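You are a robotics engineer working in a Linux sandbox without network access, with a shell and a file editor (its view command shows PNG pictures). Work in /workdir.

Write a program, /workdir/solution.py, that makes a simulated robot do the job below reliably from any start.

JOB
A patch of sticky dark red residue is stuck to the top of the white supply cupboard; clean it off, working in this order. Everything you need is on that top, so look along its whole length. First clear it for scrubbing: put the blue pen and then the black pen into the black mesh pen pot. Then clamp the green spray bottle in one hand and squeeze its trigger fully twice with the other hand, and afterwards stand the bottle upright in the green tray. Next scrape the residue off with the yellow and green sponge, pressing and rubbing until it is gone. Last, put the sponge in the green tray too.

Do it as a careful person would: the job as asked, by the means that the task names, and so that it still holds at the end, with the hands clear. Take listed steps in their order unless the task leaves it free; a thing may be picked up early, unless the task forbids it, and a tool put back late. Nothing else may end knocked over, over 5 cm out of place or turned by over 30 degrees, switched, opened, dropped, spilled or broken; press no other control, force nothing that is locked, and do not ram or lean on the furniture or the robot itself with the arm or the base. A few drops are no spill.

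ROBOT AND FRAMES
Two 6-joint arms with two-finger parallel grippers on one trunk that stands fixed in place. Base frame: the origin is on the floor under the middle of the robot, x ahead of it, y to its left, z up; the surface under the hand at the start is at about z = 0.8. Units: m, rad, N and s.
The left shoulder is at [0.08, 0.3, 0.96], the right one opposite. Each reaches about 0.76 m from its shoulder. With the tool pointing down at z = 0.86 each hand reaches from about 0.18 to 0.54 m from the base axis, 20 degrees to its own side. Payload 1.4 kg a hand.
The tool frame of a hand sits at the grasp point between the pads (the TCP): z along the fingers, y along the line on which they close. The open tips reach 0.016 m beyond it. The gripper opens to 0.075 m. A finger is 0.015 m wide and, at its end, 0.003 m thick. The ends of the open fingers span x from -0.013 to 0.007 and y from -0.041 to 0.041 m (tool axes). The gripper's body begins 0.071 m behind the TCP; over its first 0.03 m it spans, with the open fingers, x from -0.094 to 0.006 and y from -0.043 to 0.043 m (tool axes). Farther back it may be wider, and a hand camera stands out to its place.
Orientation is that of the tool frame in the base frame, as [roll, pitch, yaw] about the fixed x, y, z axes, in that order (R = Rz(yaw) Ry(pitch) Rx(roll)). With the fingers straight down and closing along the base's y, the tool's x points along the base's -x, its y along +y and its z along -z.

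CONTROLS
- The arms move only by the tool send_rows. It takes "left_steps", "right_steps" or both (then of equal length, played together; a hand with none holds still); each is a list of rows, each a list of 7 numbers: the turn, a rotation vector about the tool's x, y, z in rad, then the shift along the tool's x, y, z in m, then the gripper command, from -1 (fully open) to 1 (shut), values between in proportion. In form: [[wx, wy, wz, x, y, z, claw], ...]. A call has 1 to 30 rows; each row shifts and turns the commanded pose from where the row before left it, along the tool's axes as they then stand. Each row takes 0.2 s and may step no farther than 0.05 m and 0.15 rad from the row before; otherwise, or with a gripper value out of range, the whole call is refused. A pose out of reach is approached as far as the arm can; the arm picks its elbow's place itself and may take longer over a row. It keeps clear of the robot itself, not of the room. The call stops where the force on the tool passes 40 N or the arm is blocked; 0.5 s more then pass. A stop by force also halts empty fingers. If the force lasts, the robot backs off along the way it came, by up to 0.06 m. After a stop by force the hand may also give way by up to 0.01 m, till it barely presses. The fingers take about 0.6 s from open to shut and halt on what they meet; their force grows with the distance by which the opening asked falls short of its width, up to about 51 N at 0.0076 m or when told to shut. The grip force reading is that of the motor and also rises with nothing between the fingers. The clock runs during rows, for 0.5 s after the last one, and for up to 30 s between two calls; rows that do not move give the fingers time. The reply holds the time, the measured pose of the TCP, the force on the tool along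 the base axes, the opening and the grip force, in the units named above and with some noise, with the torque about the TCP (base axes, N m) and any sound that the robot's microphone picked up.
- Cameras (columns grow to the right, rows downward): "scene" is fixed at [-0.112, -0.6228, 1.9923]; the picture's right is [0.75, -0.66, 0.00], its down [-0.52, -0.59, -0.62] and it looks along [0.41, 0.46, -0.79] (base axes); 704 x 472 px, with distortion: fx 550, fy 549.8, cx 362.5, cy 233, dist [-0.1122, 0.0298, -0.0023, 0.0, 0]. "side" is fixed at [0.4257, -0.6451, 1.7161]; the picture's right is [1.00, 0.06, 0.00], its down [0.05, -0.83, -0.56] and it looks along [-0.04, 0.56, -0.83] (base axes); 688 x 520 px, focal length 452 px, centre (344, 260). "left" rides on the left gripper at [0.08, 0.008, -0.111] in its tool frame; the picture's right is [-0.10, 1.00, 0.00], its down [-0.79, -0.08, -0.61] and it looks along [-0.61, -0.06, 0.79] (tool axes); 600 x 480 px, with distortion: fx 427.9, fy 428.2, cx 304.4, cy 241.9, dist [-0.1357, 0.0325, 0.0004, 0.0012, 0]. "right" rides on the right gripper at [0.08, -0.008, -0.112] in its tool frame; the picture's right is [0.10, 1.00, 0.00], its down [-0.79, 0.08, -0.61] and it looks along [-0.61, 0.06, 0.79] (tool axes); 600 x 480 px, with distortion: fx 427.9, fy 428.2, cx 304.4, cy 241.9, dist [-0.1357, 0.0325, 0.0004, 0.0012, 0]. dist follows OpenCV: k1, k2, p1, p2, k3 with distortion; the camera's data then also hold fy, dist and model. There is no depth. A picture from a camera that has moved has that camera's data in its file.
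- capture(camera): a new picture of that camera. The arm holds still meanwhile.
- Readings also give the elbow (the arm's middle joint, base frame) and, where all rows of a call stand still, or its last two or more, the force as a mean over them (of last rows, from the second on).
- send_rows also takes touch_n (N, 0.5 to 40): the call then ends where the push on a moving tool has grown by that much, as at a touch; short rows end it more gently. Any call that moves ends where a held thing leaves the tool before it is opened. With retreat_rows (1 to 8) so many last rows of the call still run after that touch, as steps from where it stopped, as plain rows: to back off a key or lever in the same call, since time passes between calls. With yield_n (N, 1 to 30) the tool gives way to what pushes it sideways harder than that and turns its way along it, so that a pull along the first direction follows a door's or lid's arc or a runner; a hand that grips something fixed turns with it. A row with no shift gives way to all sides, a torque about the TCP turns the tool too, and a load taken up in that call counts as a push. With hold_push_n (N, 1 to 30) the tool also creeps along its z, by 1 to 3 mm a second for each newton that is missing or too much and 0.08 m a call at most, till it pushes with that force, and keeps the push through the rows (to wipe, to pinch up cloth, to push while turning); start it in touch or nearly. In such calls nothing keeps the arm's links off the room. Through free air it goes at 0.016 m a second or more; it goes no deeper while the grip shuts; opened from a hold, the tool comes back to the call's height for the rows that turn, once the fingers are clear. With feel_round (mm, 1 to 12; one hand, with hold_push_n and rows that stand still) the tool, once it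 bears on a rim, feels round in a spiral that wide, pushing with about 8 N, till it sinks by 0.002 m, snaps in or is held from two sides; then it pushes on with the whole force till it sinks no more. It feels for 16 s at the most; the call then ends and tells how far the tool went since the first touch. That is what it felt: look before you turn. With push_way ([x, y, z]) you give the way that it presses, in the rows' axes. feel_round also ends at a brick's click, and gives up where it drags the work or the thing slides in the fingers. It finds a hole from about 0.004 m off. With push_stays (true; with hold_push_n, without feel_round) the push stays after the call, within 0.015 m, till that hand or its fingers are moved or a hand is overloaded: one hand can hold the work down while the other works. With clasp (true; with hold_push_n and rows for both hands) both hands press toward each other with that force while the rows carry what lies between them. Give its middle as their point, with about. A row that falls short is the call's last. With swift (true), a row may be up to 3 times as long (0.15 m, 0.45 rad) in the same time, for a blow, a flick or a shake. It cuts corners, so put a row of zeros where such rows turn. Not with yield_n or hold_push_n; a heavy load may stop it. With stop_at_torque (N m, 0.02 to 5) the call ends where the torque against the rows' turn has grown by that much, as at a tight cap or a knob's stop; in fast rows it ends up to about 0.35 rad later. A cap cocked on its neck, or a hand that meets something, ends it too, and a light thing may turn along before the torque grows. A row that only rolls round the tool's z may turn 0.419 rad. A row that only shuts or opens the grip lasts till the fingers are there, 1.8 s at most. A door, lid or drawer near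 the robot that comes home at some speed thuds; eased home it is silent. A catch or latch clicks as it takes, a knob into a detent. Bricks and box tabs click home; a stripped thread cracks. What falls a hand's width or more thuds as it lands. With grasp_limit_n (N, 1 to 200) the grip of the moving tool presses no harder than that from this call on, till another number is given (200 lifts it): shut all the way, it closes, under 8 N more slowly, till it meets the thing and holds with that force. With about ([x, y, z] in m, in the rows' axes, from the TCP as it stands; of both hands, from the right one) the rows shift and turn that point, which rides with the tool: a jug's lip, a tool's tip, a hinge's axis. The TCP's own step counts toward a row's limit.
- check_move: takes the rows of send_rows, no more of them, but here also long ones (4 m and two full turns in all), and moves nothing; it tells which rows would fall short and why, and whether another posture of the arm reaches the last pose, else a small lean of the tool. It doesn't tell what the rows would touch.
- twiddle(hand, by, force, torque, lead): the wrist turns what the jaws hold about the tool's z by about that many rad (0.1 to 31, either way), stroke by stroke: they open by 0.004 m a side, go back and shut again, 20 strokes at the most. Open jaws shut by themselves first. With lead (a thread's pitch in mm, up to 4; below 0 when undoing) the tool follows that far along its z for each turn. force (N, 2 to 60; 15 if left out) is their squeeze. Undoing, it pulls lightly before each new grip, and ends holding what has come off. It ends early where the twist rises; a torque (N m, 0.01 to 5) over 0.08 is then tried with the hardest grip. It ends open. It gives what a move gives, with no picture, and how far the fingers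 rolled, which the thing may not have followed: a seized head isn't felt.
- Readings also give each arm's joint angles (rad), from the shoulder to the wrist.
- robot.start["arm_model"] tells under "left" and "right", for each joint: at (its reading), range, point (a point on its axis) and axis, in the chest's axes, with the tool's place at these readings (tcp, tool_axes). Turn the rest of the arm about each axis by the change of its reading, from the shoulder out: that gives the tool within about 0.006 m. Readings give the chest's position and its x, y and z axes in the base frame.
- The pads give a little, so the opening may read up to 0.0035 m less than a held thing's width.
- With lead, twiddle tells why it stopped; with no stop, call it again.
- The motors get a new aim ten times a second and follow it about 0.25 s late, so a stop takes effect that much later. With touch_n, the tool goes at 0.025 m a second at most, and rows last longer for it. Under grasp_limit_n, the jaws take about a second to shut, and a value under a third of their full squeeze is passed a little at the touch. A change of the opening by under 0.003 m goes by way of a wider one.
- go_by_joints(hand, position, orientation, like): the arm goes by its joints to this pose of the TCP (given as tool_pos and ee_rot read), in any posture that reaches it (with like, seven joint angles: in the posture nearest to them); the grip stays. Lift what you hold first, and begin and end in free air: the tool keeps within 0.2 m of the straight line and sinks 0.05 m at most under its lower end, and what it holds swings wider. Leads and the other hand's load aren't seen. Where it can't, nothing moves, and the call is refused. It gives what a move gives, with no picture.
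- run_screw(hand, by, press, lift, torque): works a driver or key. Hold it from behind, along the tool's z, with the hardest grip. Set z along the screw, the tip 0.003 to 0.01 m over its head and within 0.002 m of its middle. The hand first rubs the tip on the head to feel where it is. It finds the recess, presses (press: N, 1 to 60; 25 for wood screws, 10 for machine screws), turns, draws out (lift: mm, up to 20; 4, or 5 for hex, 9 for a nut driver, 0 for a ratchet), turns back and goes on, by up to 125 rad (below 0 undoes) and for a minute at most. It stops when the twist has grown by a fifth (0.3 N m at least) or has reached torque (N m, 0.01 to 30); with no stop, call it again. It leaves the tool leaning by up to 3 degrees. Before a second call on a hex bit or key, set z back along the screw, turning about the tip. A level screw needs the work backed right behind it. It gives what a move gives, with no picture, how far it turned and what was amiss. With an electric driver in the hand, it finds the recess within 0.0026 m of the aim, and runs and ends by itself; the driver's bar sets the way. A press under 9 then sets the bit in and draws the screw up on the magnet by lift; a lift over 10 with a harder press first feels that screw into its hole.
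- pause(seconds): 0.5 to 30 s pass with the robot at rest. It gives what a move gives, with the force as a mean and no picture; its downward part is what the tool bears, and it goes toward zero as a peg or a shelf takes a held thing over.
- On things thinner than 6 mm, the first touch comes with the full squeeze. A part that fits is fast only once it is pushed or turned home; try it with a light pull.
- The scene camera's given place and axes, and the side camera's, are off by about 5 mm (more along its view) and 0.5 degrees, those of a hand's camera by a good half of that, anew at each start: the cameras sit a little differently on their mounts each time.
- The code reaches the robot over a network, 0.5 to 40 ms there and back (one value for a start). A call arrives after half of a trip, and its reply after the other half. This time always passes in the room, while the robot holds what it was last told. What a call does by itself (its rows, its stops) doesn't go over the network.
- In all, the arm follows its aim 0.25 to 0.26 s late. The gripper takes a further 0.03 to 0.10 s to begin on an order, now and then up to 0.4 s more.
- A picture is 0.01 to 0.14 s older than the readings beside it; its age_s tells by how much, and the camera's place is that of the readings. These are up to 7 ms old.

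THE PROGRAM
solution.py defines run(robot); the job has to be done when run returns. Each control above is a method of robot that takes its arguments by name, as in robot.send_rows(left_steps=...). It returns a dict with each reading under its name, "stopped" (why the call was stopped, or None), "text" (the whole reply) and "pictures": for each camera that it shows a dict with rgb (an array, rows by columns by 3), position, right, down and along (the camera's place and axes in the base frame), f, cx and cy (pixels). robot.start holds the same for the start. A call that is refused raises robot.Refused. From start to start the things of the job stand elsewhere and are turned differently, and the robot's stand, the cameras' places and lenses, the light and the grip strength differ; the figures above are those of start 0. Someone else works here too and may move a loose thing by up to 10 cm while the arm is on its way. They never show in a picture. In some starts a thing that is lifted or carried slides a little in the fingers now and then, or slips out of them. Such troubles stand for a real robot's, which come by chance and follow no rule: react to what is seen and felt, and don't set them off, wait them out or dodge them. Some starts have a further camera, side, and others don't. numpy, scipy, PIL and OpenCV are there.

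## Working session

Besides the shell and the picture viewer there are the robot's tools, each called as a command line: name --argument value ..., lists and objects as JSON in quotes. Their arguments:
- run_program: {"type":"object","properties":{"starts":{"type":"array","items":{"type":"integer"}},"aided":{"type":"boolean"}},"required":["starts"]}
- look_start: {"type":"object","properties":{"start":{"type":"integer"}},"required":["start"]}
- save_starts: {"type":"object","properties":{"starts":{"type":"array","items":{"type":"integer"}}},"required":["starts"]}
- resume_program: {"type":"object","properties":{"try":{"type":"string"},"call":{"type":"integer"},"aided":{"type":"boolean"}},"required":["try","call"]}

Start 0 reads:
time: 0.0
left_tool_pos: [0.3978, 0.3008, 0.886]
left_ee_rot: [3.135, 0.004, 3.135]
left_ft_force: [-0.2, 0.7, -0.2]
left_torque: [-0.02, -0.05, -0.02]
left_opening: 0.0751
left_grasp_force: 0.1
left_joint angles: [0.002, 0.464, 0.0, 1.625, 1.047, 1.578, -0.005]
left_elbow: [0.1962, 0.3005, 1.1968]
right_tool_pos: [0.3942, -0.2995, 0.8848]
right_ee_rot: [-3.135, -0.012, -3.132]
right_ft_force: [-0.7, 0.8, -0.7]
right_torque: [-0.02, 0.0, -0.03]
right_opening: 0.075
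right_grasp_force: 0.1
right_joint angles: [0.005, 0.468, 0.0, 1.628, 1.056, 1.578, -0.005]
right_elbow: [0.2028, -0.3005, 1.1952]
chest position: [0.0001, 0.0, 0.96]
chest axes: [[1.0, 0.0, 0.0], [0.0, 1.0, 0.0], [0.0, 0.0, 1.0]]
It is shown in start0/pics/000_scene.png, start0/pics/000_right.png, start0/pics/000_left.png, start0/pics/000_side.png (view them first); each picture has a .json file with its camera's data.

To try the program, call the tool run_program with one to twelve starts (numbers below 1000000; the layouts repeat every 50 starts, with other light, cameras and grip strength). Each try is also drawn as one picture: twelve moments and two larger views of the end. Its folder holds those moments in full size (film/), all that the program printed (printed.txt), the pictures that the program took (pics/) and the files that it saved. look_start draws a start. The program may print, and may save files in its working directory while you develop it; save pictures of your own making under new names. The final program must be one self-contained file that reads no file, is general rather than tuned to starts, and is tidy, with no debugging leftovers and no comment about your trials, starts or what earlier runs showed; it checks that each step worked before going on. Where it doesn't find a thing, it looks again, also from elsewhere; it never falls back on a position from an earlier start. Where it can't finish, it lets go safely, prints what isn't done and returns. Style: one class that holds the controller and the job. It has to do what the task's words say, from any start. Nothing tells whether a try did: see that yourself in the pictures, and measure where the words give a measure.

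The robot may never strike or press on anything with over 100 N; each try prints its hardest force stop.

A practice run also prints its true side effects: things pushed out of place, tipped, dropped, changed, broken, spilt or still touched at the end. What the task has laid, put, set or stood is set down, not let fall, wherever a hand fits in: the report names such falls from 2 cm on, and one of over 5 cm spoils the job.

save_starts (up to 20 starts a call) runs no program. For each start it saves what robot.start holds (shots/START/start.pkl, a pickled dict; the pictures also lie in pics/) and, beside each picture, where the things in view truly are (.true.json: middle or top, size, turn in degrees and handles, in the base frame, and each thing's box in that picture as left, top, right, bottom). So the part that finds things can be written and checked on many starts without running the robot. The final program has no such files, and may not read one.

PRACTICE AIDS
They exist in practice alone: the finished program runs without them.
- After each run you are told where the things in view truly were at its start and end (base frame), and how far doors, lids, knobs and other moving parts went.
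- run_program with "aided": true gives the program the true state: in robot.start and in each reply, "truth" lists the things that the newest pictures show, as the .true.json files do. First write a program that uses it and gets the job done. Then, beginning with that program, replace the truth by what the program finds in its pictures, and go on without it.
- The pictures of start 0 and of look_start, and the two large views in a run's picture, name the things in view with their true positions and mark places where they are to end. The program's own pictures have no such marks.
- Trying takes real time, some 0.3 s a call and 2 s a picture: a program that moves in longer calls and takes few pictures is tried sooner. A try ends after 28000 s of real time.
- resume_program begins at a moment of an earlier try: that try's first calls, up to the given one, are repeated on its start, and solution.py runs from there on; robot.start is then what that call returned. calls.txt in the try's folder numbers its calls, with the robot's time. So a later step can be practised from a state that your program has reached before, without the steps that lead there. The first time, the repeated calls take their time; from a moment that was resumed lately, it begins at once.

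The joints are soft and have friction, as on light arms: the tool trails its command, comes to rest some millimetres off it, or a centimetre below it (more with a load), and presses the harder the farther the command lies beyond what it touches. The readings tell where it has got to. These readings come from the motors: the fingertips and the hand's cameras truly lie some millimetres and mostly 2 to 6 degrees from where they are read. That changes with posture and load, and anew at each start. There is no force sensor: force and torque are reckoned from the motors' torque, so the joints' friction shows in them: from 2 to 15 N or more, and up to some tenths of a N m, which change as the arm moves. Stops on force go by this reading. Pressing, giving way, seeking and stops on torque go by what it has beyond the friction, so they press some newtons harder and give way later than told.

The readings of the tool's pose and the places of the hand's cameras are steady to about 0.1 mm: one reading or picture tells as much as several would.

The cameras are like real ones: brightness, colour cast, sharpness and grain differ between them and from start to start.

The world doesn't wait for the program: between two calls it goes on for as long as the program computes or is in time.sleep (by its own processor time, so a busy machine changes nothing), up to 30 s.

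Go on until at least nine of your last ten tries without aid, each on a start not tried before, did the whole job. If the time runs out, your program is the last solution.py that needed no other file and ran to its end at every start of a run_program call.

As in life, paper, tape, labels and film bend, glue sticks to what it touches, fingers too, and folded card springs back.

```bash
cd /workdir; ls -laR . | head -50; for f in start0/pics/*.json; do echo $f; cat $f; echo; done; nproc; free -g; python3 -V; pip list 2>/dev/null
```

```text
.:
total 16
drwxr-xr-x  4 agent agent 4096 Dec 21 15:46 .
drwxr-xr-x 22 root  root  4096 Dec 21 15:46 ..
drwxr-xr-x  2 agent agent 4096 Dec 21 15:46 pics
drwxr-xr-x  3 agent agent 4096 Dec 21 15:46 start0

./pics:
total 8
drwxr-xr-x 2 agent agent 4096 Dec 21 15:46 .
drwxr-xr-x 4 agent agent 4096 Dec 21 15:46 ..

./start0:
total 12
drwxr-xr-x 3 agent agent 4096 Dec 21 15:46 .
drwxr-xr-x 4 agent agent 4096 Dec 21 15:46 ..
drwxr-xr-x 2 agent agent 4096 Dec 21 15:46 pics

./start0/pics:
total 1524
drwxr-xr-x 2 agent agent   4096 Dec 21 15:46 .
drwxr-xr-x 3 agent agent   4096 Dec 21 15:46 ..
-rw-r--r-- 1 agent agent    276 Jan  1  1970 000_left.json
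-rw-r--r-- 1 agent agent 291484 Jan  1  1970 000_left.png
-rw-r--r-- 1 agent agent    275 Jan  1  1970 000_right.json
-rw-r--r-- 1 agent agent 287219 Jan  1  1970 000_right.png
-rw-r--r-- 1 agent agent    271 Jan  1  1970 000_scene.json
-rw-r--r-- 1 agent agent 437466 Jan  1  1970 000_scene.png
-rw-r--r-- 1 agent agent    197 Jan  1  1970 000_side.json
-rw-r--r-- 1 agent agent 510969 Jan  1  1970 000_side.png
start0/pics/000_left.json
{"position": [0.3169, 0.3083, 0.9976], "right": [0.1048, 0.9945, 0.0062], "down": [0.7847, -0.0865, 0.6138], "along": [0.6109, -0.0595, -0.7895], "f": 427.9, "cx": 304.4, "cy": 241.9, "fy": 428.2, "dist": [-0.1357, 0.0325, 0.0004, 0.0012, 0], "model": "radial", "age_s": 0.12}
start0/pics/000_right.json
{"position": [0.3155, -0.3082, 0.998], "right": [-0.1084, 0.9941, -0.008], "down": [0.7938, 0.0913, 0.6013], "along": [0.5985, 0.0589, -0.799], "f": 427.9, "cx": 304.4, "cy": 241.9, "fy": 428.2, "dist": [-0.1357, 0.0325, 0.0004, 0.0012, 0], "model": "radial", "age_s": 0.101}
start0/pics/000_scene.json
{"position": [-0.112, -0.6228, 1.9923], "right": [0.7515, -0.6597, 0.0], "down": [-0.5191, -0.5914, -0.617], "along": [0.407, 0.4637, -0.7869], "f": 550.0, "cx": 362.5, "cy": 233.0, "fy": 549.8, "dist": [-0.1122, 0.0298, -0.0023, 0.0, 0], "model": "radial", "age_s": 0.1}
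start0/pics/000_side.json
{"position": [0.4257, -0.6451, 1.7161], "right": [0.9979, 0.0646, 0.0], "down": [0.0536, -0.8281, -0.558], "along": [-0.0361, 0.5568, -0.8298], "f": 452.5, "cx": 344.0, "cy": 260.0, "age_s": 0.103}
2
               total        used        free      shared  buff/cache   available
Mem:               3           0           3           0           0           3
Swap:              0           0           0
Python 3.13.15
```

View /workdir/start0/pics/000_scene.png

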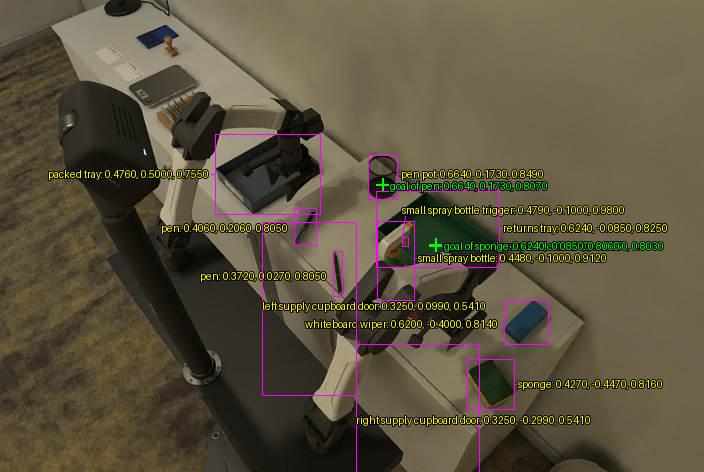

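View /workdir/start0/pics/000_side.png

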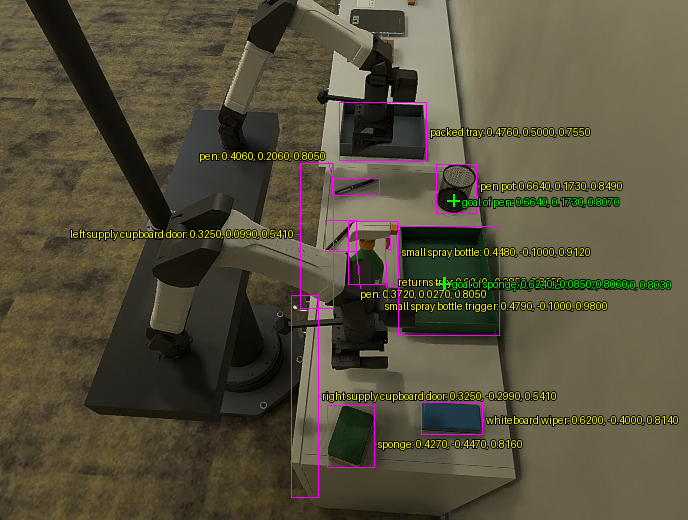

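View /workdir/start0/pics/000_left.png

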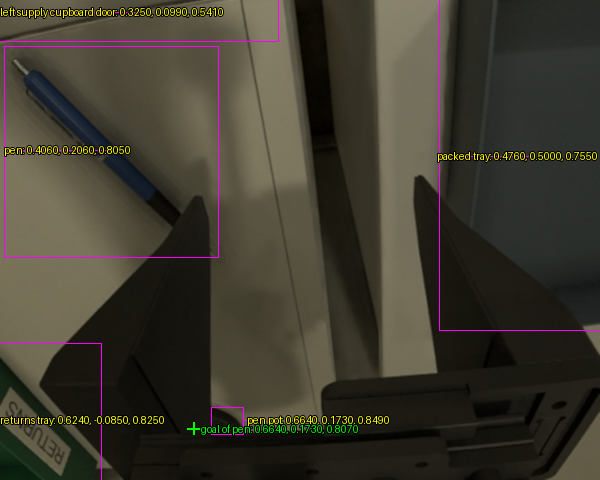

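View /workdir/start0/pics/000_right.png

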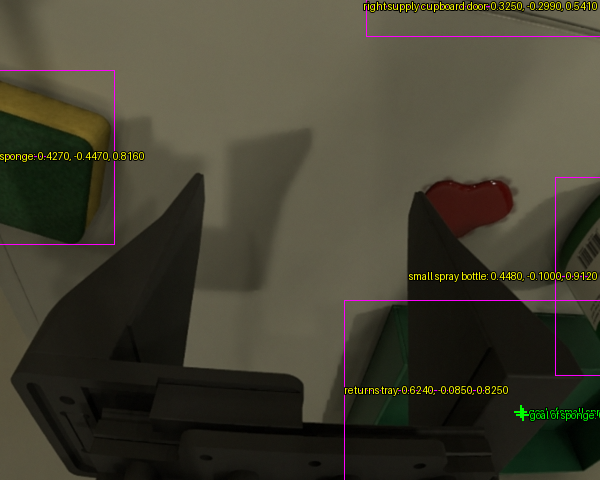

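save_starts --starts '[0,1,2,3,4,5,6,7,8,9,10,11,12,13,14,15,16,17,18,19]'

```text
shots/0: start.pkl, pics/000_scene.true.json, pics/000_right.true.json, pics/000_left.true.json, pics/000_side.true.json
shots/1: start.pkl, pics/000_scene.true.json, pics/000_right.true.json, pics/000_left.true.json, pics/000_side.true.json
shots/2: start.pkl, pics/000_scene.true.json, pics/000_right.true.json, pics/000_left.true.json, pics/000_side.true.json
shots/3: start.pkl, pics/000_scene.true.json, pics/000_right.true.json, pics/000_left.true.json, pics/000_side.true.json
shots/4: start.pkl, pics/000_scene.true.json, pics/000_right.true.json, pics/000_left.true.json, pics/000_side.true.json
shots/5: start.pkl, pics/000_scene.true.json, pics/000_right.true.json, pics/000_left.true.json, pics/000_side.true.json
shots/6: start.pkl, pics/000_scene.true.json, pics/000_right.true.json, pics/000_left.true.json, pics/000_side.true.json
shots/7: start.pkl, pics/000_scene.true.json, pics/000_right.true.json, pics/000_left.true.json, pics/000_side.true.json
shots/8: start.pkl, pics/000_scene.true.json, pics/000_right.true.json, pics/000_left.true.json, pics/000_side.true.json
shots/9: start.pkl, pics/000_scene.true.json, pics/000_right.true.json, pics/000_left.true.json, pics/000_side.true.json
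shots/10: start.pkl, pics/000_scene.true.json, pics/000_right.true.json, pics/000_left.true.json, pics/000_side.true.json
shots/11: start.pkl, pics/000_scene.true.json, pics/000_right.true.json, pics/000_left.true.json, pics/000_side.true.json
shots/12: start.pkl, pics/000_scene.true.json, pics/000_right.true.json, pics/000_left.true.json, pics/000_side.true.json
shots/13: start.pkl, pics/000_scene.true.json, pics/000_right.true.json, pics/000_left.true.json, pics/000_side.true.json
shots/14: start.pkl, pics/000_scene.true.json, pics/000_right.true.json, pics/000_left.true.json, pics/000_side.true.json
shots/15: start.pkl, pics/000_scene.true.json, pics/000_right.true.json, pics/000_left.true.json, pics/000_side.true.json
shots/16: start.pkl, pics/000_scene.true.json, pics/000_right.true.json, pics/000_left.true.json, pics/000_side.true.json
shots/17: start.pkl, pics/000_scene.true.json, pics/000_right.true.json, pics/000_left.true.json, pics/000_side.true.json
shots/18: start.pkl, pics/000_scene.true.json, pics/000_right.true.json, pics/000_left.true.json, pics/000_side.true.json
shots/19: start.pkl, pics/000_scene.true.json, pics/000_right.true.json, pics/000_left.true.json, pics/000_side.true.json
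```

```bash
cd /workdir; ls -R shots | head -40; ls pics | head; python3 -c "
import numpy, scipy, cv2, PIL
print(numpy.__version__, scipy.__version__, cv2.__version__, PIL.__version__)"; python3 -c "import matplotlib" ; python3 -c "import torch"; python3 -c "import sklearn"; which gcc g++ cc
```

```text
shots:
0
1
10
11
12
13
14
15
16
17
18
19
2
3
4
5
6
7
8
9

shots/0:
pics
start.pkl

shots/0/pics:
000_left.json
000_left.png
000_left.true.json
000_right.json
000_right.png
000_right.true.json
000_scene.json
000_scene.png
000_scene.true.json
000_side.json
000_side.png
000_side.true.json

2.3.5 1.16.1 4.12.0 12.3.0Traceback (most recent call last):
  File "<string>", line 1, in <module>
    import matplotlib
ModuleNotFoundError: No module named 'matplotlib'
Traceback (most recent call last):
  File "<string>", line 1, in <module>
    import torch
ModuleNotFoundError: No module named 'torch'
Traceback (most recent call last):
  File "<string>", line 1, in <module>
    import sklearn
ModuleNotFoundError: No module named 'sklearn'
which: no gcc in (/usr/local/sbin:/usr/local/bin:/usr/sbin:/usr/bin:/sbin:/bin)
which: no g++ in (/usr/local/sbin:/usr/local/bin:/usr/sbin:/usr/bin:/sbin:/bin)
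which: no cc in (/usr/local/sbin:/usr/local/bin:/usr/sbin:/usr/bin:/sbin:/bin)
```

```bash
cd /workdir; cat shots/0/pics/000_scene.true.json; echo; cat shots/0/pics/000_right.true.json; echo; python3 -c "
import pickle, pprint
s=pickle.load(open('shots/0/start.pkl','rb'))
for k,v in s.items():
    if k=='pictures':
        for c,p in v.items():
            print(c,{a:(b if a!='rgb' else b.shape) for a,b in p.items()})
    else:
        print(k,':'); pprint.pprint(v,width=200)
"
```

```text
{"time_s": 0.0, "things": [{"name": "pen", "centre": [0.406, 0.206, 0.805], "size": [0.142, 0.012, 0.01], "yaw": 28.0, "tilt": 0, "foot_top_z": [0.8, 0.81], "box": [294, 208, 316, 245]}, {"name": "pen pot", "centre": [0.664, 0.173, 0.849], "size": [0.08, 0.08, 0.098], "yaw": 0.0, "tilt": 0, "foot_top_z": [0.8, 0.898], "box": [368, 155, 397, 199]}, {"name": "pen", "centre": [0.372, 0.027, 0.805], "size": [0.142, 0.012, 0.01], "yaw": 56.0, "tilt": 0, "foot_top_z": [0.8, 0.81], "box": [333, 251, 342, 296]}, {"name": "small spray bottle", "centre": [0.448, -0.1, 0.912], "size": [0.099, 0.052, 0.225], "yaw": -180.0, "tilt": 0, "foot_top_z": [0.8, 1.025], "box": [377, 221, 414, 300]}, {"name": "small spray bottle trigger", "centre": [0.479, -0.1, 0.98], "handles": [[0.486, -0.1, 0.975]], "moves": "turns", "axis": [0.0, 1.0, 0.0], "pivot": [0.475, -0.1, 1.003], "now": -0.0, "shut_open": [0.0, 20.0], "box": [402, 237, 408, 246]}, {"name": "returns tray", "top": [0.624, -0.085, 0.803], "size": [0.188, 0.248], "yaw": 2.0}, {"name": "sponge", "centre": [0.427, -0.447, 0.816], "corners": [[0.386, -0.482, 0.803], [0.444, -0.498, 0.817], [0.468, -0.412, 0.829], [0.41, -0.396, 0.803]], "top_z": 0.832, "box": [467, 359, 514, 409]}, {"name": "returns tray", "centre": [0.624, -0.085, 0.825], "size": [0.2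, 0.26, 0.05], "yaw": -178.0, "tilt": 0, "foot_top_z": [0.8, 0.85], "box": [376, 191, 499, 267]}, {"name": "packed tray", "centre": [0.476, 0.5, 0.755], "size": [0.2, 0.26, 0.05], "yaw": -90.0, "tilt": 0, "foot_top_z": [0.73, 0.78], "box": [215, 134, 320, 214]}, {"name": "whiteboard wiper", "centre": [0.62, -0.4, 0.814], "size": [0.112, 0.05, 0.028], "yaw": -180.0, "tilt": 0, "foot_top_z": [0.8, 0.828], "box": [504, 300, 548, 344]}, {"name": "right supply cupboard door", "centre": [0.325, -0.299, 0.541], "handles": [[0.278, -0.146, 0.67]], "moves": "turns", "axis": [0.0, 0.0, 1.0], "pivot": [0.316, -0.498, 0.54], "now": 0.0, "shut_open": [0.0, 108.0], "box": [356, 344, 479, 488]}, {"name": "left supply cupboard door", "centre": [0.325, 0.099, 0.541], "handles": [[0.278, -0.053, 0.67]], "moves": "turns", "axis": [0.0, 0.0, -1.0], "pivot": [0.316, 0.299, 0.54], "now": 0.0, "shut_open": [0.0, 108.0], "box": [262, 222, 356, 395]}]}
{"time_s": 0.0, "things": [{"name": "pen", "centre": [0.406, 0.206, 0.805], "size": [0.142, 0.012, 0.01], "yaw": 28.0, "tilt": 0, "foot_top_z": [0.8, 0.81]}, {"name": "pen pot", "centre": [0.664, 0.173, 0.849], "size": [0.08, 0.08, 0.098], "yaw": 0.0, "tilt": 0, "foot_top_z": [0.8, 0.898]}, {"name": "pen", "centre": [0.372, 0.027, 0.805], "size": [0.142, 0.012, 0.01], "yaw": 56.0, "tilt": 0, "foot_top_z": [0.8, 0.81]}, {"name": "small spray bottle", "centre": [0.448, -0.1, 0.912], "size": [0.099, 0.052, 0.225], "yaw": -180.0, "tilt": 0, "foot_top_z": [0.8, 1.025], "box": [555, 177, 624, 375]}, {"name": "small spray bottle trigger", "centre": [0.479, -0.1, 0.98], "handles": [[0.486, -0.1, 0.975]], "moves": "turns", "axis": [0.0, 1.0, 0.0], "pivot": [0.475, -0.1, 1.003], "now": -0.0, "shut_open": [0.0, 20.0]}, {"name": "returns tray", "top": [0.624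, -0.085, 0.803], "size": [0.188, 0.248], "yaw": 2.0}, {"name": "sponge", "centre": [0.427, -0.447, 0.816], "corners": [[0.386, -0.482, 0.803], [0.444, -0.498, 0.817], [0.468, -0.412, 0.829], [0.41, -0.396, 0.803]], "top_z": 0.832, "box": [-14, 70, 114, 244]}, {"name": "returns tray", "centre": [0.624, -0.085, 0.825], "size": [0.2, 0.26, 0.05], "yaw": -178.0, "tilt": 0, "foot_top_z": [0.8, 0.85], "box": [344, 300, 624, 483]}, {"name": "packed tray", "centre": [0.476, 0.5, 0.755], "size": [0.2, 0.26, 0.05], "yaw": -90.0, "tilt": 0, "foot_top_z": [0.73, 0.78]}, {"name": "whiteboard wiper", "centre": [0.62, -0.4, 0.814], "size": [0.112, 0.05, 0.028], "yaw": -180.0, "tilt": 0, "foot_top_z": [0.8, 0.828]}, {"name": "right supply cupboard door", "centre": [0.325, -0.299, 0.541], "handles": [[0.278, -0.146, 0.67]], "moves": "turns", "axis": [0.0, 0.0, 1.0], "pivot": [0.316, -0.498, 0.54], "now": 0.0, "shut_open": [0.0, 108.0], "box": [366, -19, 617, 36]}, {"name": "left supply cupboard door", "centre": [0.325, 0.099, 0.541], "handles": [[0.278, -0.053, 0.67]], "moves": "turns", "axis": [0.0, 0.0, -1.0], "pivot": [0.316, 0.299, 0.54], "now": 0.0, "shut_open": [0.0, 108.0]}]}
stopped :
None
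text :
('time: 0.0\n'
 'left_tool_pos: [0.3978, 0.3008, 0.886]\n'
 'left_ee_rot: [3.135, 0.004, 3.135]\n'
 'left_ft_force: [-0.2, 0.7, -0.2]\n'
 'left_torque: [-0.02, -0.05, -0.02]\n'
 'left_opening: 0.0751\n'
 'left_grasp_force: 0.1\n'
 'left_joint angles: [0.002, 0.464, 0.0, 1.625, 1.047, 1.578, -0.005]\n'
 'left_elbow: [0.1962, 0.3005, 1.1968]\n'
 'right_tool_pos: [0.3942, -0.2995, 0.8848]\n'
 'right_ee_rot: [-3.135, -0.012, -3.132]\n'
 'right_ft_force: [-0.7, 0.8, -0.7]\n'
 'right_torque: [-0.02, 0.0, -0.03]\n'
 'right_opening: 0.075\n'
 'right_grasp_force: 0.1\n'
 'right_joint angles: [0.005, 0.468, 0.0, 1.628, 1.056, 1.578, -0.005]\n'
 'right_elbow: [0.2028, -0.3005, 1.1952]\n'
 'chest position: [0.0001, 0.0, 0.96]\n'
 'chest axes: [[1.0, 0.0, 0.0], [0.0, 1.0, 0.0], [0.0, 0.0, 1.0]]')
time :
0.0
left_tool_pos :
[0.3978, 0.3008, 0.886]
left_ee_rot :
[3.135, 0.004, 3.135]
left_ft_force :
[-0.2, 0.7, -0.2]
left_torque :
[-0.02, -0.05, -0.02]
left_opening :
0.0751
left_grasp_force :
0.1
left_joint angles :
[0.002, 0.464, 0.0, 1.625, 1.047, 1.578, -0.005]
left_elbow :
[0.1962, 0.3005, 1.1968]
right_tool_pos :
[0.3942, -0.2995, 0.8848]
right_ee_rot :
[-3.135, -0.012, -3.132]
right_ft_force :
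[-0.7, 0.8, -0.7]
right_torque :
[-0.02, 0.0, -0.03]
right_opening :
0.075
right_grasp_force :
0.1
right_joint angles :
[0.005, 0.468, 0.0, 1.628, 1.056, 1.578, -0.005]
right_elbow :
[0.2028, -0.3005, 1.1952]
chest position :
[0.0001, 0.0, 0.96]
chest axes :
[[1.0, 0.0, 0.0], [0.0, 1.0, 0.0], [0.0, 0.0, 1.0]]
scene {'position': array([-0.112 , -0.6228,  1.9923]), 'right': array([ 0.7515, -0.6597,  0.    ]), 'down': array([-0.5191, -0.5914, -0.617 ]), 'along': array([ 0.407 ,  0.4637, -0.7869]), 'f': 550.0, 'cx': 362.5, 'cy': 233.0, 'fy': 549.8, 'dist': array([-0.1122,  0.0298, -0.0023,  0.    ,  0.    ]), 'model': 'radial', 'age_s': 0.1, 'rgb': (472, 704, 3)}
right {'position': array([ 0.3155, -0.3082,  0.998 ]), 'right': array([-0.1084,  0.9941, -0.008 ]), 'down': array([0.7938, 0.0913, 0.6013]), 'along': array([ 0.5985,  0.0589, -0.799 ]), 'f': 427.9, 'cx': 304.4, 'cy': 241.9, 'fy': 428.2, 'dist': array([-0.1357,  0.0325,  0.0004,  0.0012,  0.    ]), 'model': 'radial', 'age_s': 0.101, 'rgb': (480, 600, 3)}
left {'position': array([0.3169, 0.3083, 0.9976]), 'right': array([0.1048, 0.9945, 0.0062]), 'down': array([ 0.7847, -0.0865,  0.6138]), 'along': array([ 0.6109, -0.0595, -0.7895]), 'f': 427.9, 'cx': 304.4, 'cy': 241.9, 'fy': 428.2, 'dist': array([-0.1357,  0.0325,  0.0004,  0.0012,  0.    ]), 'model': 'radial', 'age_s': 0.12, 'rgb': (480, 600, 3)}
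side {'position': array([ 0.4257, -0.6451,  1.7161]), 'right': array([0.9979, 0.0646, 0.    ]), 'down': array([ 0.0536, -0.8281, -0.558 ]), 'along': array([-0.0361,  0.5568, -0.8298]), 'f': 452.5, 'cx': 344.0, 'cy': 260.0, 'age_s': 0.103, 'rgb': (520, 688, 3)}
arm_model :
{'left': {'at': [0.00244, 0.46478, 0.0, 1.62543, 1.0472, 1.57848, -0.00506],
          'axis': [[0.0, 0.0, -1.0], [0.0024, 1.0, 0.0], [0.0, 0.0, 0.0], [0.0024, 1.0, 0.0], [0.0024, 1.0, 0.0], [1.0, -0.0024, 0.004], [-0.0041, -0.0077, 1.0]],
          'point': [[0.06, 0.3, -0.0409], [0.08, 0.2999, 0.0], [0.08, 0.2999, 0.0], [0.1984, 0.2996, 0.236], [0.4408, 0.2991, 0.1664], [0.4806, 0.299, 0.0926], [0.4413, 0.2993, 0.0571]],
          'range': [[-2.58309, 3.01942], [-1.53589, 2.05949], [0.0, 0.0], [0.03491, 3.05433], [-1.53589, 1.53589], [0.03491, 3.10669], [-2.05949, 2.05949]],
          'slides': [False, False, False, False, False, False, False],
          'tcp': [0.3978, 0.3007, -0.074],
          'tool_axes': [[-1.0, 0.0075, -0.004], [0.0075, 0.9999, 0.0077], [0.0041, 0.0077, -1.0]]},
 'right': {'at': [0.00576, 0.46792, 0.0, 1.62892, 1.05645, 1.57813, -0.00524],
           'axis': [[0.0, 0.0, 1.0], [-0.0057, 1.0, 0.0], [0.0, 0.0, 0.0], [-0.0057, 1.0, 0.0], [-0.0057, 1.0, 0.0], [-0.9999, -0.0057, 0.0117], [-0.0117, -0.0074, -0.9999]],
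           'point': [[0.06, -0.3, -0.0409], [0.08, -0.2999, 0.0], [0.08, -0.2999, 0.0], [0.1991, -0.2992, 0.2356], [0.4411, -0.2978, 0.1645], [0.4797, -0.2976, 0.09], [0.4398, -0.2981, 0.0552]],
           'range': [[-2.58309, 3.01942], [-1.53589, 2.05949], [0.0, 0.0], [0.03491, 3.05433], [-1.53589, 1.53589], [0.03491, 3.10669], [-2.05949, 2.05949]],
           'slides': [False, False, False, False, False, False, False],
           'tcp': [0.3943, -0.2995, -0.0753],
           'tool_axes': [[-0.9999, -0.011, 0.0118], [-0.0111, 0.9999, -0.0072], [-0.0117, -0.0074, -0.9999]]}}
```

save_starts --starts '[20,21,22,23,24,25,26,27,28,29]'

```text
shots/20: start.pkl, pics/000_scene.true.json, pics/000_right.true.json, pics/000_left.true.json, pics/000_side.true.json
shots/21: start.pkl, pics/000_scene.true.json, pics/000_right.true.json, pics/000_left.true.json, pics/000_side.true.json
shots/22: start.pkl, pics/000_scene.true.json, pics/000_right.true.json, pics/000_left.true.json, pics/000_side.true.json
shots/23: start.pkl, pics/000_scene.true.json, pics/000_right.true.json, pics/000_left.true.json, pics/000_side.true.json
shots/24: start.pkl, pics/000_scene.true.json, pics/000_right.true.json, pics/000_left.true.json, pics/000_side.true.json
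shots/25: start.pkl, pics/000_scene.true.json, pics/000_right.true.json, pics/000_left.true.json, pics/000_side.true.json
shots/26: start.pkl, pics/000_scene.true.json, pics/000_right.true.json, pics/000_left.true.json, pics/000_side.true.json
shots/27: start.pkl, pics/000_scene.true.json, pics/000_right.true.json, pics/000_left.true.json, pics/000_side.true.json
shots/28: start.pkl, pics/000_scene.true.json, pics/000_right.true.json, pics/000_left.true.json, pics/000_side.true.json
shots/29: start.pkl, pics/000_scene.true.json, pics/000_right.true.json, pics/000_left.true.json, pics/000_side.true.json
```

```bash
cd /workdir; mkdir -p tools view; cat > tools/mont.py <<'EOF'
import sys, cv2, numpy as np
def mont(imgs, cols, scale=1.0, labels=None):
    ims=[]
    for i,im in enumerate(imgs):
        im=cv2.resize(im,None,fx=scale,fy=scale,interpolation=cv2.INTER_AREA if scale<1 else cv2.INTER_CUBIC)
        if labels: cv2.putText(im,str(labels[i]),(4,16),cv2.FONT_HERSHEY_SIMPLEX,0.55,(0,255,255),1,cv2.LINE_AA)
        ims.append(im)
    h=max(i.shape[0] for i in ims); w=max(i.shape[1] for i in ims)
    rows=(len(ims)+cols-1)//cols
    out=np.zeros((rows*h,cols*w,3),np.uint8)
    for i,im in enumerate(ims):
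        r,c=divmod(i,cols); out[r*h:r*h+im.shape[0],c*w:c*w+im.shape[1]]=im
    return out
if __name__=='__main__':
    out,cols,scale=sys.argv[1],int(sys.argv[2]),float(sys.argv[3])
    fs=sys.argv[4:]
    cv2.imwrite(out,mont([cv2.imread(f) for f in fs],cols,scale,['/'.join(f.split('/')[-3:]).replace('pics/','').replace('.png','') for f in fs]))
EOF
python3 tools/mont.py view/a.png 3 0.9 shots/{1,2,3,4,5,6}/pics/000_scene.png
python3 - <<'EOF'
import json,pickle
for s in range(30):
    t=json.load(open(f'shots/{s}/pics/000_scene.true.json'))['things']
    st=pickle.load(open(f'shots/{s}/start.pkl','rb'))
    o=[]
    for x in t:
        if 'door' in x['name'] or 'top' in x or 'trigger' in x['name']: continue
        c=x['centre']
        o.append(f"{x['name'].split()[-1][:4] if 'packed' not in x['name'] else 'pk'}({c[0]:.2f},{c[1]:.2f},{x.get('yaw',0):.0f})")
    print(s,' '.join(o))
EOF
```

```text
0 pen(0.41,0.21,28) pot(0.66,0.17,0) pen(0.37,0.03,56) bott(0.45,-0.10,-180) spon(0.43,-0.45,0) tray(0.62,-0.09,-178) pk(0.48,0.50,-90) wipe(0.62,-0.40,-180)
1 pen(0.51,0.25,124) pot(0.69,0.29,67) pen(0.42,0.16,-71) bott(0.41,-0.02,176) spon(0.41,-0.39,0) tray(0.64,0.03,-175) wipe(0.62,-0.35,-180) pk(0.48,0.55,-90)
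2 pen(0.43,0.32,-73) pot(0.67,0.34,-31) pen(0.51,0.22,-109) bott(0.50,0.00,-180) spon(0.53,-0.32,0) tray(0.68,0.08,-178) wipe(0.67,-0.30,-180) pk(0.53,0.60,-90)
3 pen(0.44,0.29,137) pot(0.59,0.23,-102) pen(0.40,0.17,14) bott(0.41,0.04,-177) spon(0.50,-0.26,0) tray(0.62,-0.01,180) wipe(0.62,-0.35,-180) pk(0.48,0.55,-90)
4 pen(0.40,0.21,8) pot(0.71,0.14,-90) pen(0.43,0.07,-60) bott(0.46,-0.07,-98) spon(0.42,-0.41,0) tray(0.61,-0.12,2) wipe(0.62,-0.40,-180) pk(0.48,0.50,-90)
5 pen(0.32,0.24,-108) pot(0.50,0.21,-26) pen(0.40,0.04,-138) bott(0.40,-0.05,-180) spon(0.36,-0.40,0) tray(0.57,-0.01,180) wipe(0.57,-0.35,-180) pk(0.43,0.55,-90)
6 pen(0.41,0.22,124) pot(0.66,0.30,162) pen(0.41,0.08,-160) bott(0.42,-0.03,64) spon(0.42,-0.40,0) tray(0.62,-0.03,-176) wipe(0.62,-0.35,-180) pk(0.48,0.55,-90)
7 pen(0.49,0.27,44) pot(0.66,0.27,-172) pen(0.42,0.12,-19) bott(0.40,-0.03,13) spon(0.42,-0.34,0) tray(0.62,-0.01,180) wipe(0.62,-0.35,-180) pk(0.48,0.55,-90)
8 pen(0.47,0.30,-140) pot(0.67,0.26,2) pen(0.41,0.08,174) bott(0.40,-0.03,-169) spon(0.49,-0.32,0) tray(0.62,0.05,-180) pk(0.48,0.55,-90) wipe(0.62,-0.35,-180)
9 pen(0.47,0.26,-64) pot(0.62,0.28,142) pen(0.40,0.10,-93) bott(0.49,0.04,146) spon(0.46,-0.40,0) tray(0.67,-0.01,180) wipe(0.67,-0.35,-180) pk(0.53,0.55,-90)
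10 pen(0.37,0.26,53) pot(0.50,0.30,90) pen(0.43,0.10,-103) bott(0.31,-0.06,93) spon(0.40,-0.39,0) tray(0.57,-0.01,180) wipe(0.57,-0.35,-180) pk(0.43,0.55,-90)
11 pen(0.45,0.17,-39) pot(0.59,0.14,-19) pen(0.35,0.05,-141) bott(0.35,-0.09,154) spon(0.40,-0.39,0) tray(0.58,-0.08,-8) wipe(0.57,-0.40,-180) pk(0.43,0.50,-90)
12 pen(0.47,0.25,-105) pot(0.66,0.18,-55) pen(0.40,0.01,-47) bott(0.45,-0.10,-180) spon(0.49,-0.41,0) tray(0.62,-0.06,180) wipe(0.62,-0.40,-180) pk(0.48,0.50,-90)
13 pen(0.51,0.20,176) pot(0.67,0.18,-85) pen(0.47,0.06,35) bott(0.50,-0.03,175) spon(0.47,-0.34,0) tray(0.67,-0.01,180) wipe(0.67,-0.35,-180) pk(0.53,0.55,-90)
14 pen(0.34,0.20,76) pot(0.49,0.23,31) pen(0.40,0.00,-125) bott(0.33,-0.11,-6) spon(0.50,-0.29,0) tray(0.57,-0.06,180) wipe(0.57,-0.40,-180) pk(0.43,0.50,-90)
15 pen(0.37,0.15,107) pot(0.52,0.31,90) pen(0.49,0.16,87) bott(0.40,-0.04,13) spon(0.40,-0.31,0) tray(0.63,0.02,-6) wipe(0.62,-0.35,-180) pk(0.48,0.55,-90)
16 pen(0.46,0.11,92) pot(0.68,0.25,-7) pen(0.42,-0.01,170) bott(0.45,-0.10,-180) spon(0.49,-0.33,0) tray(0.62,-0.06,180) wipe(0.62,-0.40,-180) pk(0.48,0.50,-90)
17 pen(0.52,0.20,151) pot(0.68,0.15,-180) pen(0.43,0.04,26) bott(0.45,-0.10,-180) spon(0.39,-0.34,0) tray(0.64,-0.09,177) wipe(0.62,-0.40,-180) pk(0.48,0.50,-90)
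18 pen(0.53,0.34,-157) pot(0.57,0.23,90) pen(0.39,0.12,70) bott(0.42,0.00,4) spon(0.42,-0.29,0) tray(0.62,0.04,180) pk(0.48,0.60,-90) wipe(0.62,-0.30,-180)
19 pen(0.51,0.23,-135) pot(0.64,0.20,-172) pen(0.44,0.14,0) bott(0.52,-0.01,88) spon(0.44,-0.28,0) tray(0.67,-0.01,180) wipe(0.67,-0.35,-180) pk(0.53,0.55,-90)
20 pen(0.37,0.21,179) pot(0.56,0.29,166) pen(0.40,0.09,-129) bott(0.39,-0.04,10) spon(0.39,-0.33,0) tray(0.57,-0.01,180) wipe(0.57,-0.35,-180) pk(0.43,0.55,-90)
21 pen(0.52,0.28,-178) pot(0.69,0.26,-105) pen(0.45,0.20,-159) bott(0.47,0.04,94) spon(0.39,-0.30,0) tray(0.62,-0.01,180) wipe(0.62,-0.35,-180) pk(0.48,0.55,-90)
22 pen(0.45,0.28,-8) pot(0.54,0.17,122) pen(0.30,-0.10,103) bott(0.40,-0.03,65) spon(0.44,-0.44,0) tray(0.57,-0.06,180) wipe(0.57,-0.40,-180) pk(0.43,0.50,-90)
23 pen(0.40,0.25,115) pot(0.60,0.22,176) pen(0.35,0.06,119) bott(0.40,-0.05,-180) spon(0.40,-0.33,0) tray(0.57,-0.01,180) wipe(0.57,-0.35,-180) pk(0.43,0.55,-90)
24 pen(0.35,0.26,80) pot(0.62,0.29,-86) pen(0.42,0.08,-50) bott(0.41,-0.04,-6) spon(0.45,-0.30,0) tray(0.64,-0.03,3) wipe(0.62,-0.35,-180) pk(0.48,0.55,-90)
25 pen(0.38,0.23,142) pot(0.53,0.24,-89) pen(0.37,-0.03,-85) bott(0.45,-0.05,-180) spon(0.42,-0.28,0) tray(0.62,-0.01,180) wipe(0.62,-0.35,-180) pk(0.48,0.55,-90)
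26 pen(0.38,0.23,-1) pot(0.53,0.22,-10) pen(0.40,0.03,-37) bott(0.37,-0.09,-21) spon(0.43,-0.44,0) tray(0.58,-0.03,-5) wipe(0.57,-0.40,-180) pk(0.43,0.50,-90)
27 pen(0.40,0.21,29) pot(0.59,0.27,80) pen(0.39,0.11,-178) bott(0.44,0.02,65) spon(0.47,-0.32,0) tray(0.64,0.05,1) wipe(0.62,-0.35,-180) pk(0.48,0.55,-90)
28 pen(0.40,0.25,137) pot(0.68,0.26,-102) pen(0.39,0.08,-126) bott(0.39,-0.05,1) spon(0.42,-0.33,0) tray(0.61,0.02,-94) wipe(0.62,-0.35,-180) pk(0.48,0.55,-90)
29 pen(0.36,0.22,-89) pot(0.54,0.24,-146) pen(0.35,0.01,-115) bott(0.40,-0.10,-180) spon(0.40,-0.40,0) tray(0.57,-0.09,178) wipe(0.57,-0.40,-180) pk(0.43,0.50,-90)
```

View /workdir/view/a.png

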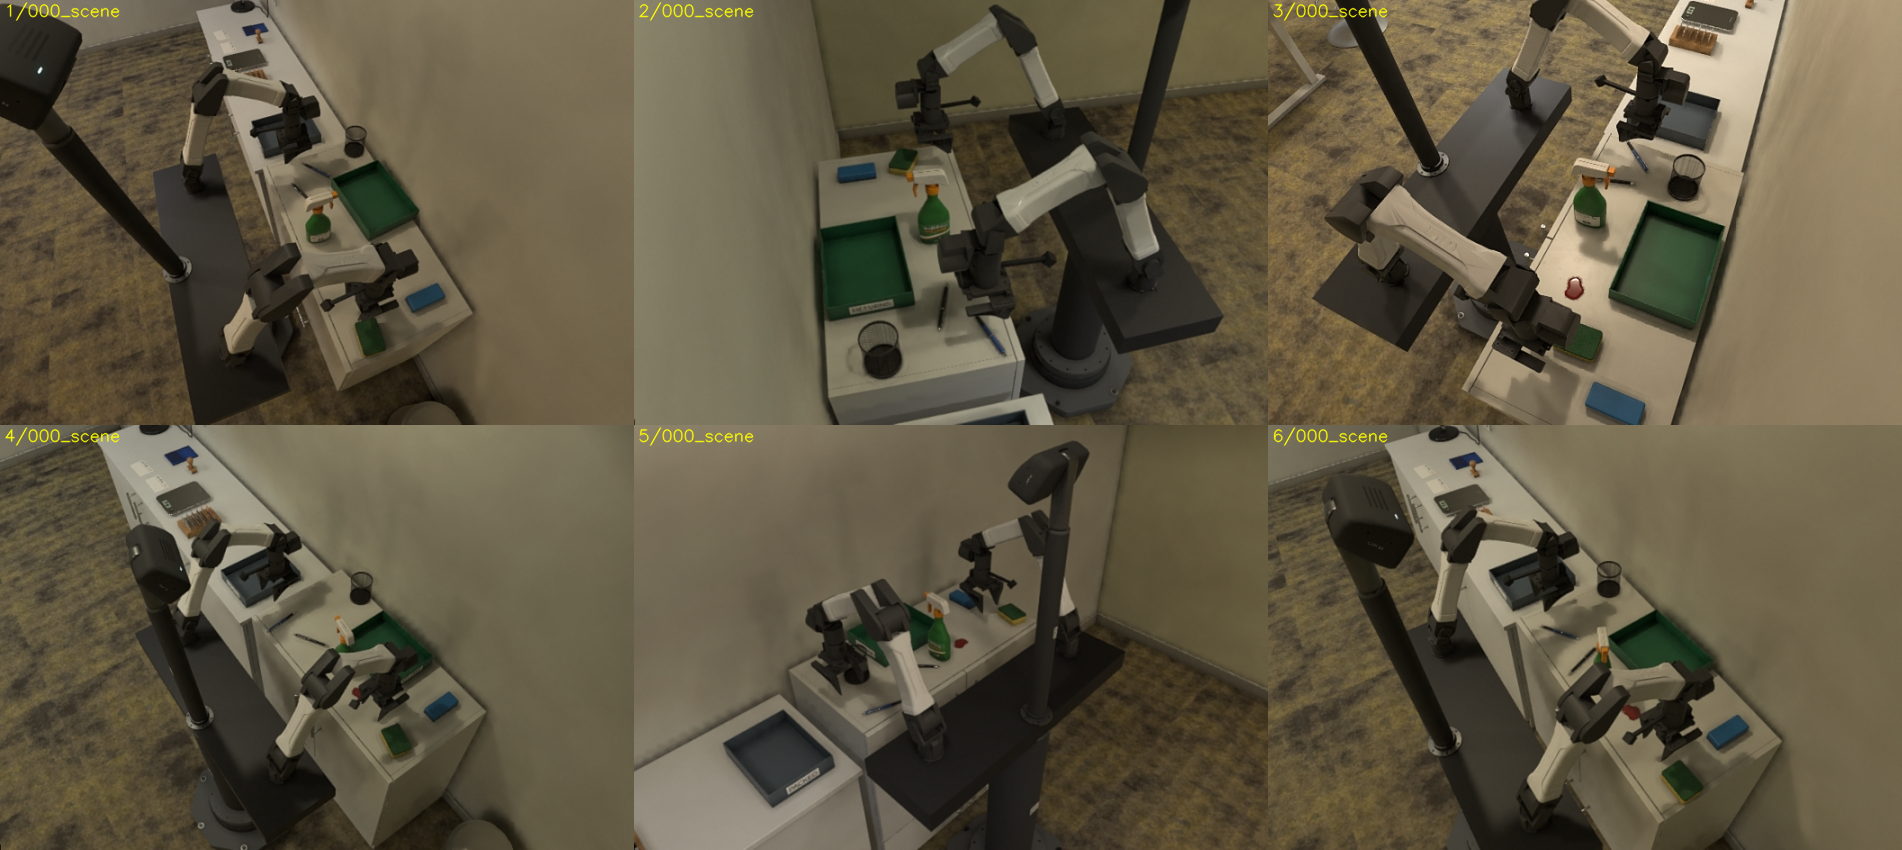

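```bash
cd /workdir; python3 tools/mont.py view/a.png 4 0.75 shots/{1,2,3,5,7,9}/pics/000_{left,right}.png
python3 - <<'EOF'
import json,pickle,cv2,sys
sys.path.insert(0,'tools')
from mont import mont
ims=[];lab=[]
for s in range(30):
    st=pickle.load(open(f'shots/{s}/start.pkl','rb'))
    print(s,[ (c,p['rgb'].shape[:2],round(p['f'])) for c,p in st['pictures'].items()], st['pictures']['scene']['position'], st['left_tool_pos'], st['right_tool_pos'])
    for c in ('scene',):
        t=json.load(open(f'shots/{s}/pics/000_{c}.true.json'))['things']
        for x in t:
            if x['name']=='small spray bottle' and 'box' in x:
                b=x['box']; cx=(b[0]+b[2])//2; cy=(b[1]+b[3])//2
                im=st['pictures'][c]['rgb'][:,:,::-1]
                im=cv2.copyMakeBorder(im,60,60,60,60,0)
                ims.append(im[cy:cy+120,cx+10:cx+110].copy()); lab.append(s)
cv2.imwrite('view/b.png',mont(ims,8,2.4,lab))
EOF
```

```text
0 [('scene', (472, 704), 550), ('right', (480, 600), 428), ('left', (480, 600), 428), ('side', (520, 688), 452)] [-0.112  -0.6228  1.9923] [0.3978, 0.3008, 0.886] [0.3942, -0.2995, 0.8848]
1 [('scene', (472, 704), 362), ('right', (480, 600), 428), ('left', (480, 600), 428), ('side', (520, 688), 512)] [ 0.2166 -0.5201  1.7564] [0.3971, 0.3029, 0.8854] [0.3977, -0.3035, 0.8845]
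2 [('scene', (472, 704), 584), ('right', (480, 600), 428), ('left', (480, 600), 428), ('side', (520, 688), 463)] [0.6253 0.953  1.7985] [0.3962, 0.2972, 0.8867] [0.3977, -0.3003, 0.8853]
3 [('scene', (472, 704), 447), ('right', (480, 600), 428), ('left', (480, 600), 428), ('side', (520, 688), 714)] [ 0.6291 -0.4549  1.672 ] [0.3972, 0.2996, 0.8849] [0.3935, -0.3026, 0.8848]
4 [('scene', (472, 704), 584), ('right', (480, 600), 428), ('left', (480, 600), 428), ('side', (520, 688), 471)] [-0.1882 -0.8503  2.3141] [0.3982, 0.2978, 0.8859] [0.399, -0.2993, 0.8843]
5 [('scene', (472, 704), 584), ('right', (480, 600), 428), ('left', (480, 600), 428), ('side', (520, 688), 603)] [-0.6236  0.9042  1.8709] [0.3945, 0.3006, 0.8873] [0.3964, -0.3029, 0.8843]
6 [('scene', (472, 704), 536), ('right', (480, 600), 428), ('left', (480, 600), 428), ('side', (520, 688), 477)] [-0.0345 -0.7149  1.9647] [0.3934, 0.2996, 0.8898] [0.3977, -0.3015, 0.8848]
7 [('scene', (472, 704), 406), ('right', (480, 600), 428), ('left', (480, 600), 428), ('side', (520, 688), 714)] [ 0.451  -0.5791  1.7119] [0.3941, 0.299, 0.8903] [0.3967, -0.2995, 0.8841]
8 [('scene', (472, 704), 511), ('right', (480, 600), 428), ('left', (480, 600), 428), ('side', (520, 688), 680)] [0.4289 0.7756 1.6713] [0.3164, 0.5476, 0.8872] [0.3973, -0.2993, 0.8843]
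9 [('scene', (472, 704), 385), ('right', (480, 600), 428), ('left', (480, 600), 428), ('side', (520, 688), 714)] [ 0.4685 -0.676   1.6713] [0.3982, 0.2996, 0.8851] [0.3971, -0.3007, 0.8841]
10 [('scene', (472, 704), 410), ('right', (480, 600), 428), ('left', (480, 600), 428), ('side', (520, 688), 714)] [-0.0057 -0.5302  1.6645] [0.3979, 0.3001, 0.8853] [0.3969, -0.3014, 0.8842]
11 [('scene', (472, 704), 423), ('right', (480, 600), 428), ('left', (480, 600), 428), ('side', (520, 688), 714)] [ 0.4196 -0.5843  1.6975] [0.3994, 0.3005, 0.8855] [0.3977, -0.2995, 0.8843]
12 [('scene', (472, 704), 490), ('right', (480, 600), 428), ('left', (480, 600), 428), ('side', (520, 688), 467)] [0.626  0.5732 1.6044] [0.3977, 0.2999, 0.8858] [0.3978, -0.2993, 0.8844]
13 [('scene', (472, 704), 579), ('right', (480, 600), 428), ('left', (480, 600), 428), ('side', (520, 688), 714)] [ 0.0541 -0.6698  1.9444] [0.3975, 0.3012, 0.8848] [0.3975, -0.3029, 0.8843]
14 [('scene', (472, 704), 584), ('right', (480, 600), 428), ('left', (480, 600), 428), ('side', (520, 688), 478)] [0.4298 1.0739 2.1921] [0.3962, 0.3031, 0.8853] [0.3988, -0.3004, 0.8847]
15 [('scene', (472, 704), 553), ('right', (480, 600), 428), ('left', (480, 600), 428), ('side', (520, 688), 714)] [ 0.1053 -0.7404  1.9387] [0.3968, 0.3, 0.886] [0.399, -0.3024, 0.885]
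16 [('scene', (472, 704), 584), ('right', (480, 600), 428), ('left', (480, 600), 428), ('side', (520, 688), 714)] [0.5422 1.3653 1.8121] [0.3969, 0.3008, 0.8845] [0.3971, -0.3007, 0.8841]
17 [('scene', (472, 704), 567), ('right', (480, 600), 428), ('left', (480, 600), 428), ('side', (520, 688), 714)] [ 0.0738 -0.6805  1.981 ] [0.3984, 0.2988, 0.8853] [0.3973, -0.3031, 0.8847]
18 [('scene', (472, 704), 584), ('right', (480, 600), 428), ('left', (480, 600), 428), ('side', (520, 688), 502)] [0.5848 0.9283 1.4746] [0.3069, 0.5568, 0.8887] [0.3941, -0.3007, 0.8848]
19 [('scene', (472, 704), 461), ('right', (480, 600), 428), ('left', (480, 600), 428), ('side', (520, 688), 714)] [ 0.6408 -0.5148  1.6823] [0.3979, 0.3017, 0.8853] [0.3975, -0.3027, 0.8847]
20 [('scene', (472, 704), 380), ('right', (480, 600), 428), ('left', (480, 600), 428), ('side', (520, 688), 714)] [ 0.1449 -0.4493  1.7126] [0.3963, 0.2998, 0.8858] [0.394, -0.3003, 0.8839]
21 [('scene', (472, 704), 559), ('right', (480, 600), 428), ('left', (480, 600), 428), ('side', (520, 688), 714)] [ 0.2946 -0.7695  1.9777] [0.3973, 0.2997, 0.8847] [0.3971, -0.2999, 0.8844]
22 [('scene', (472, 704), 584), ('right', (480, 600), 428), ('left', (480, 600), 428), ('side', (520, 688), 539)] [ 0.4236 -1.1373  2.2972] [0.3962, 0.2978, 0.8845] [0.3975, -0.3032, 0.8831]
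23 [('scene', (472, 704), 423), ('right', (480, 600), 428), ('left', (480, 600), 428), ('side', (520, 688), 714)] [ 0.4723 -0.6335  1.61  ] [0.3977, 0.3004, 0.8854] [0.3991, -0.3027, 0.8847]
24 [('scene', (472, 704), 584), ('right', (480, 600), 428), ('left', (480, 600), 428), ('side', (520, 688), 714)] [0.344  1.3188 1.9323] [0.3976, 0.3007, 0.8861] [0.3977, -0.3028, 0.8849]
25 [('scene', (472, 704), 584), ('right', (480, 600), 428), ('left', (480, 600), 428), ('side', (520, 688), 714)] [-0.2555 -0.6931  2.2599] [0.3971, 0.2999, 0.885] [0.3992, -0.2998, 0.8846]
26 [('scene', (472, 704), 584), ('right', (480, 600), 428), ('left', (480, 600), 428), ('side', (520, 688), 714)] [ 0.0895 -1.2781  2.0972] [0.3978, 0.3021, 0.8851] [0.3973, -0.3032, 0.8842]
27 [('scene', (472, 704), 409), ('right', (480, 600), 428), ('left', (480, 600), 428), ('side', (520, 688), 714)] [ 0.2465 -0.6157  1.5838] [0.3964, 0.2996, 0.8856] [0.3965, -0.3012, 0.8841]
28 [('scene', (472, 704), 584), ('right', (480, 600), 428), ('left', (480, 600), 428), ('side', (520, 688), 482)] [0.4618 0.7354 1.9729] [0.398, 0.3009, 0.8856] [0.397, -0.3017, 0.8847]
29 [('scene', (472, 704), 584), ('right', (480, 600), 428), ('left', (480, 600), 428), ('side', (520, 688), 460)] [ 0.3814 -1.0295  2.3303] [0.3994, 0.3016, 0.8857] [0.3987, -0.2994, 0.8842]
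```

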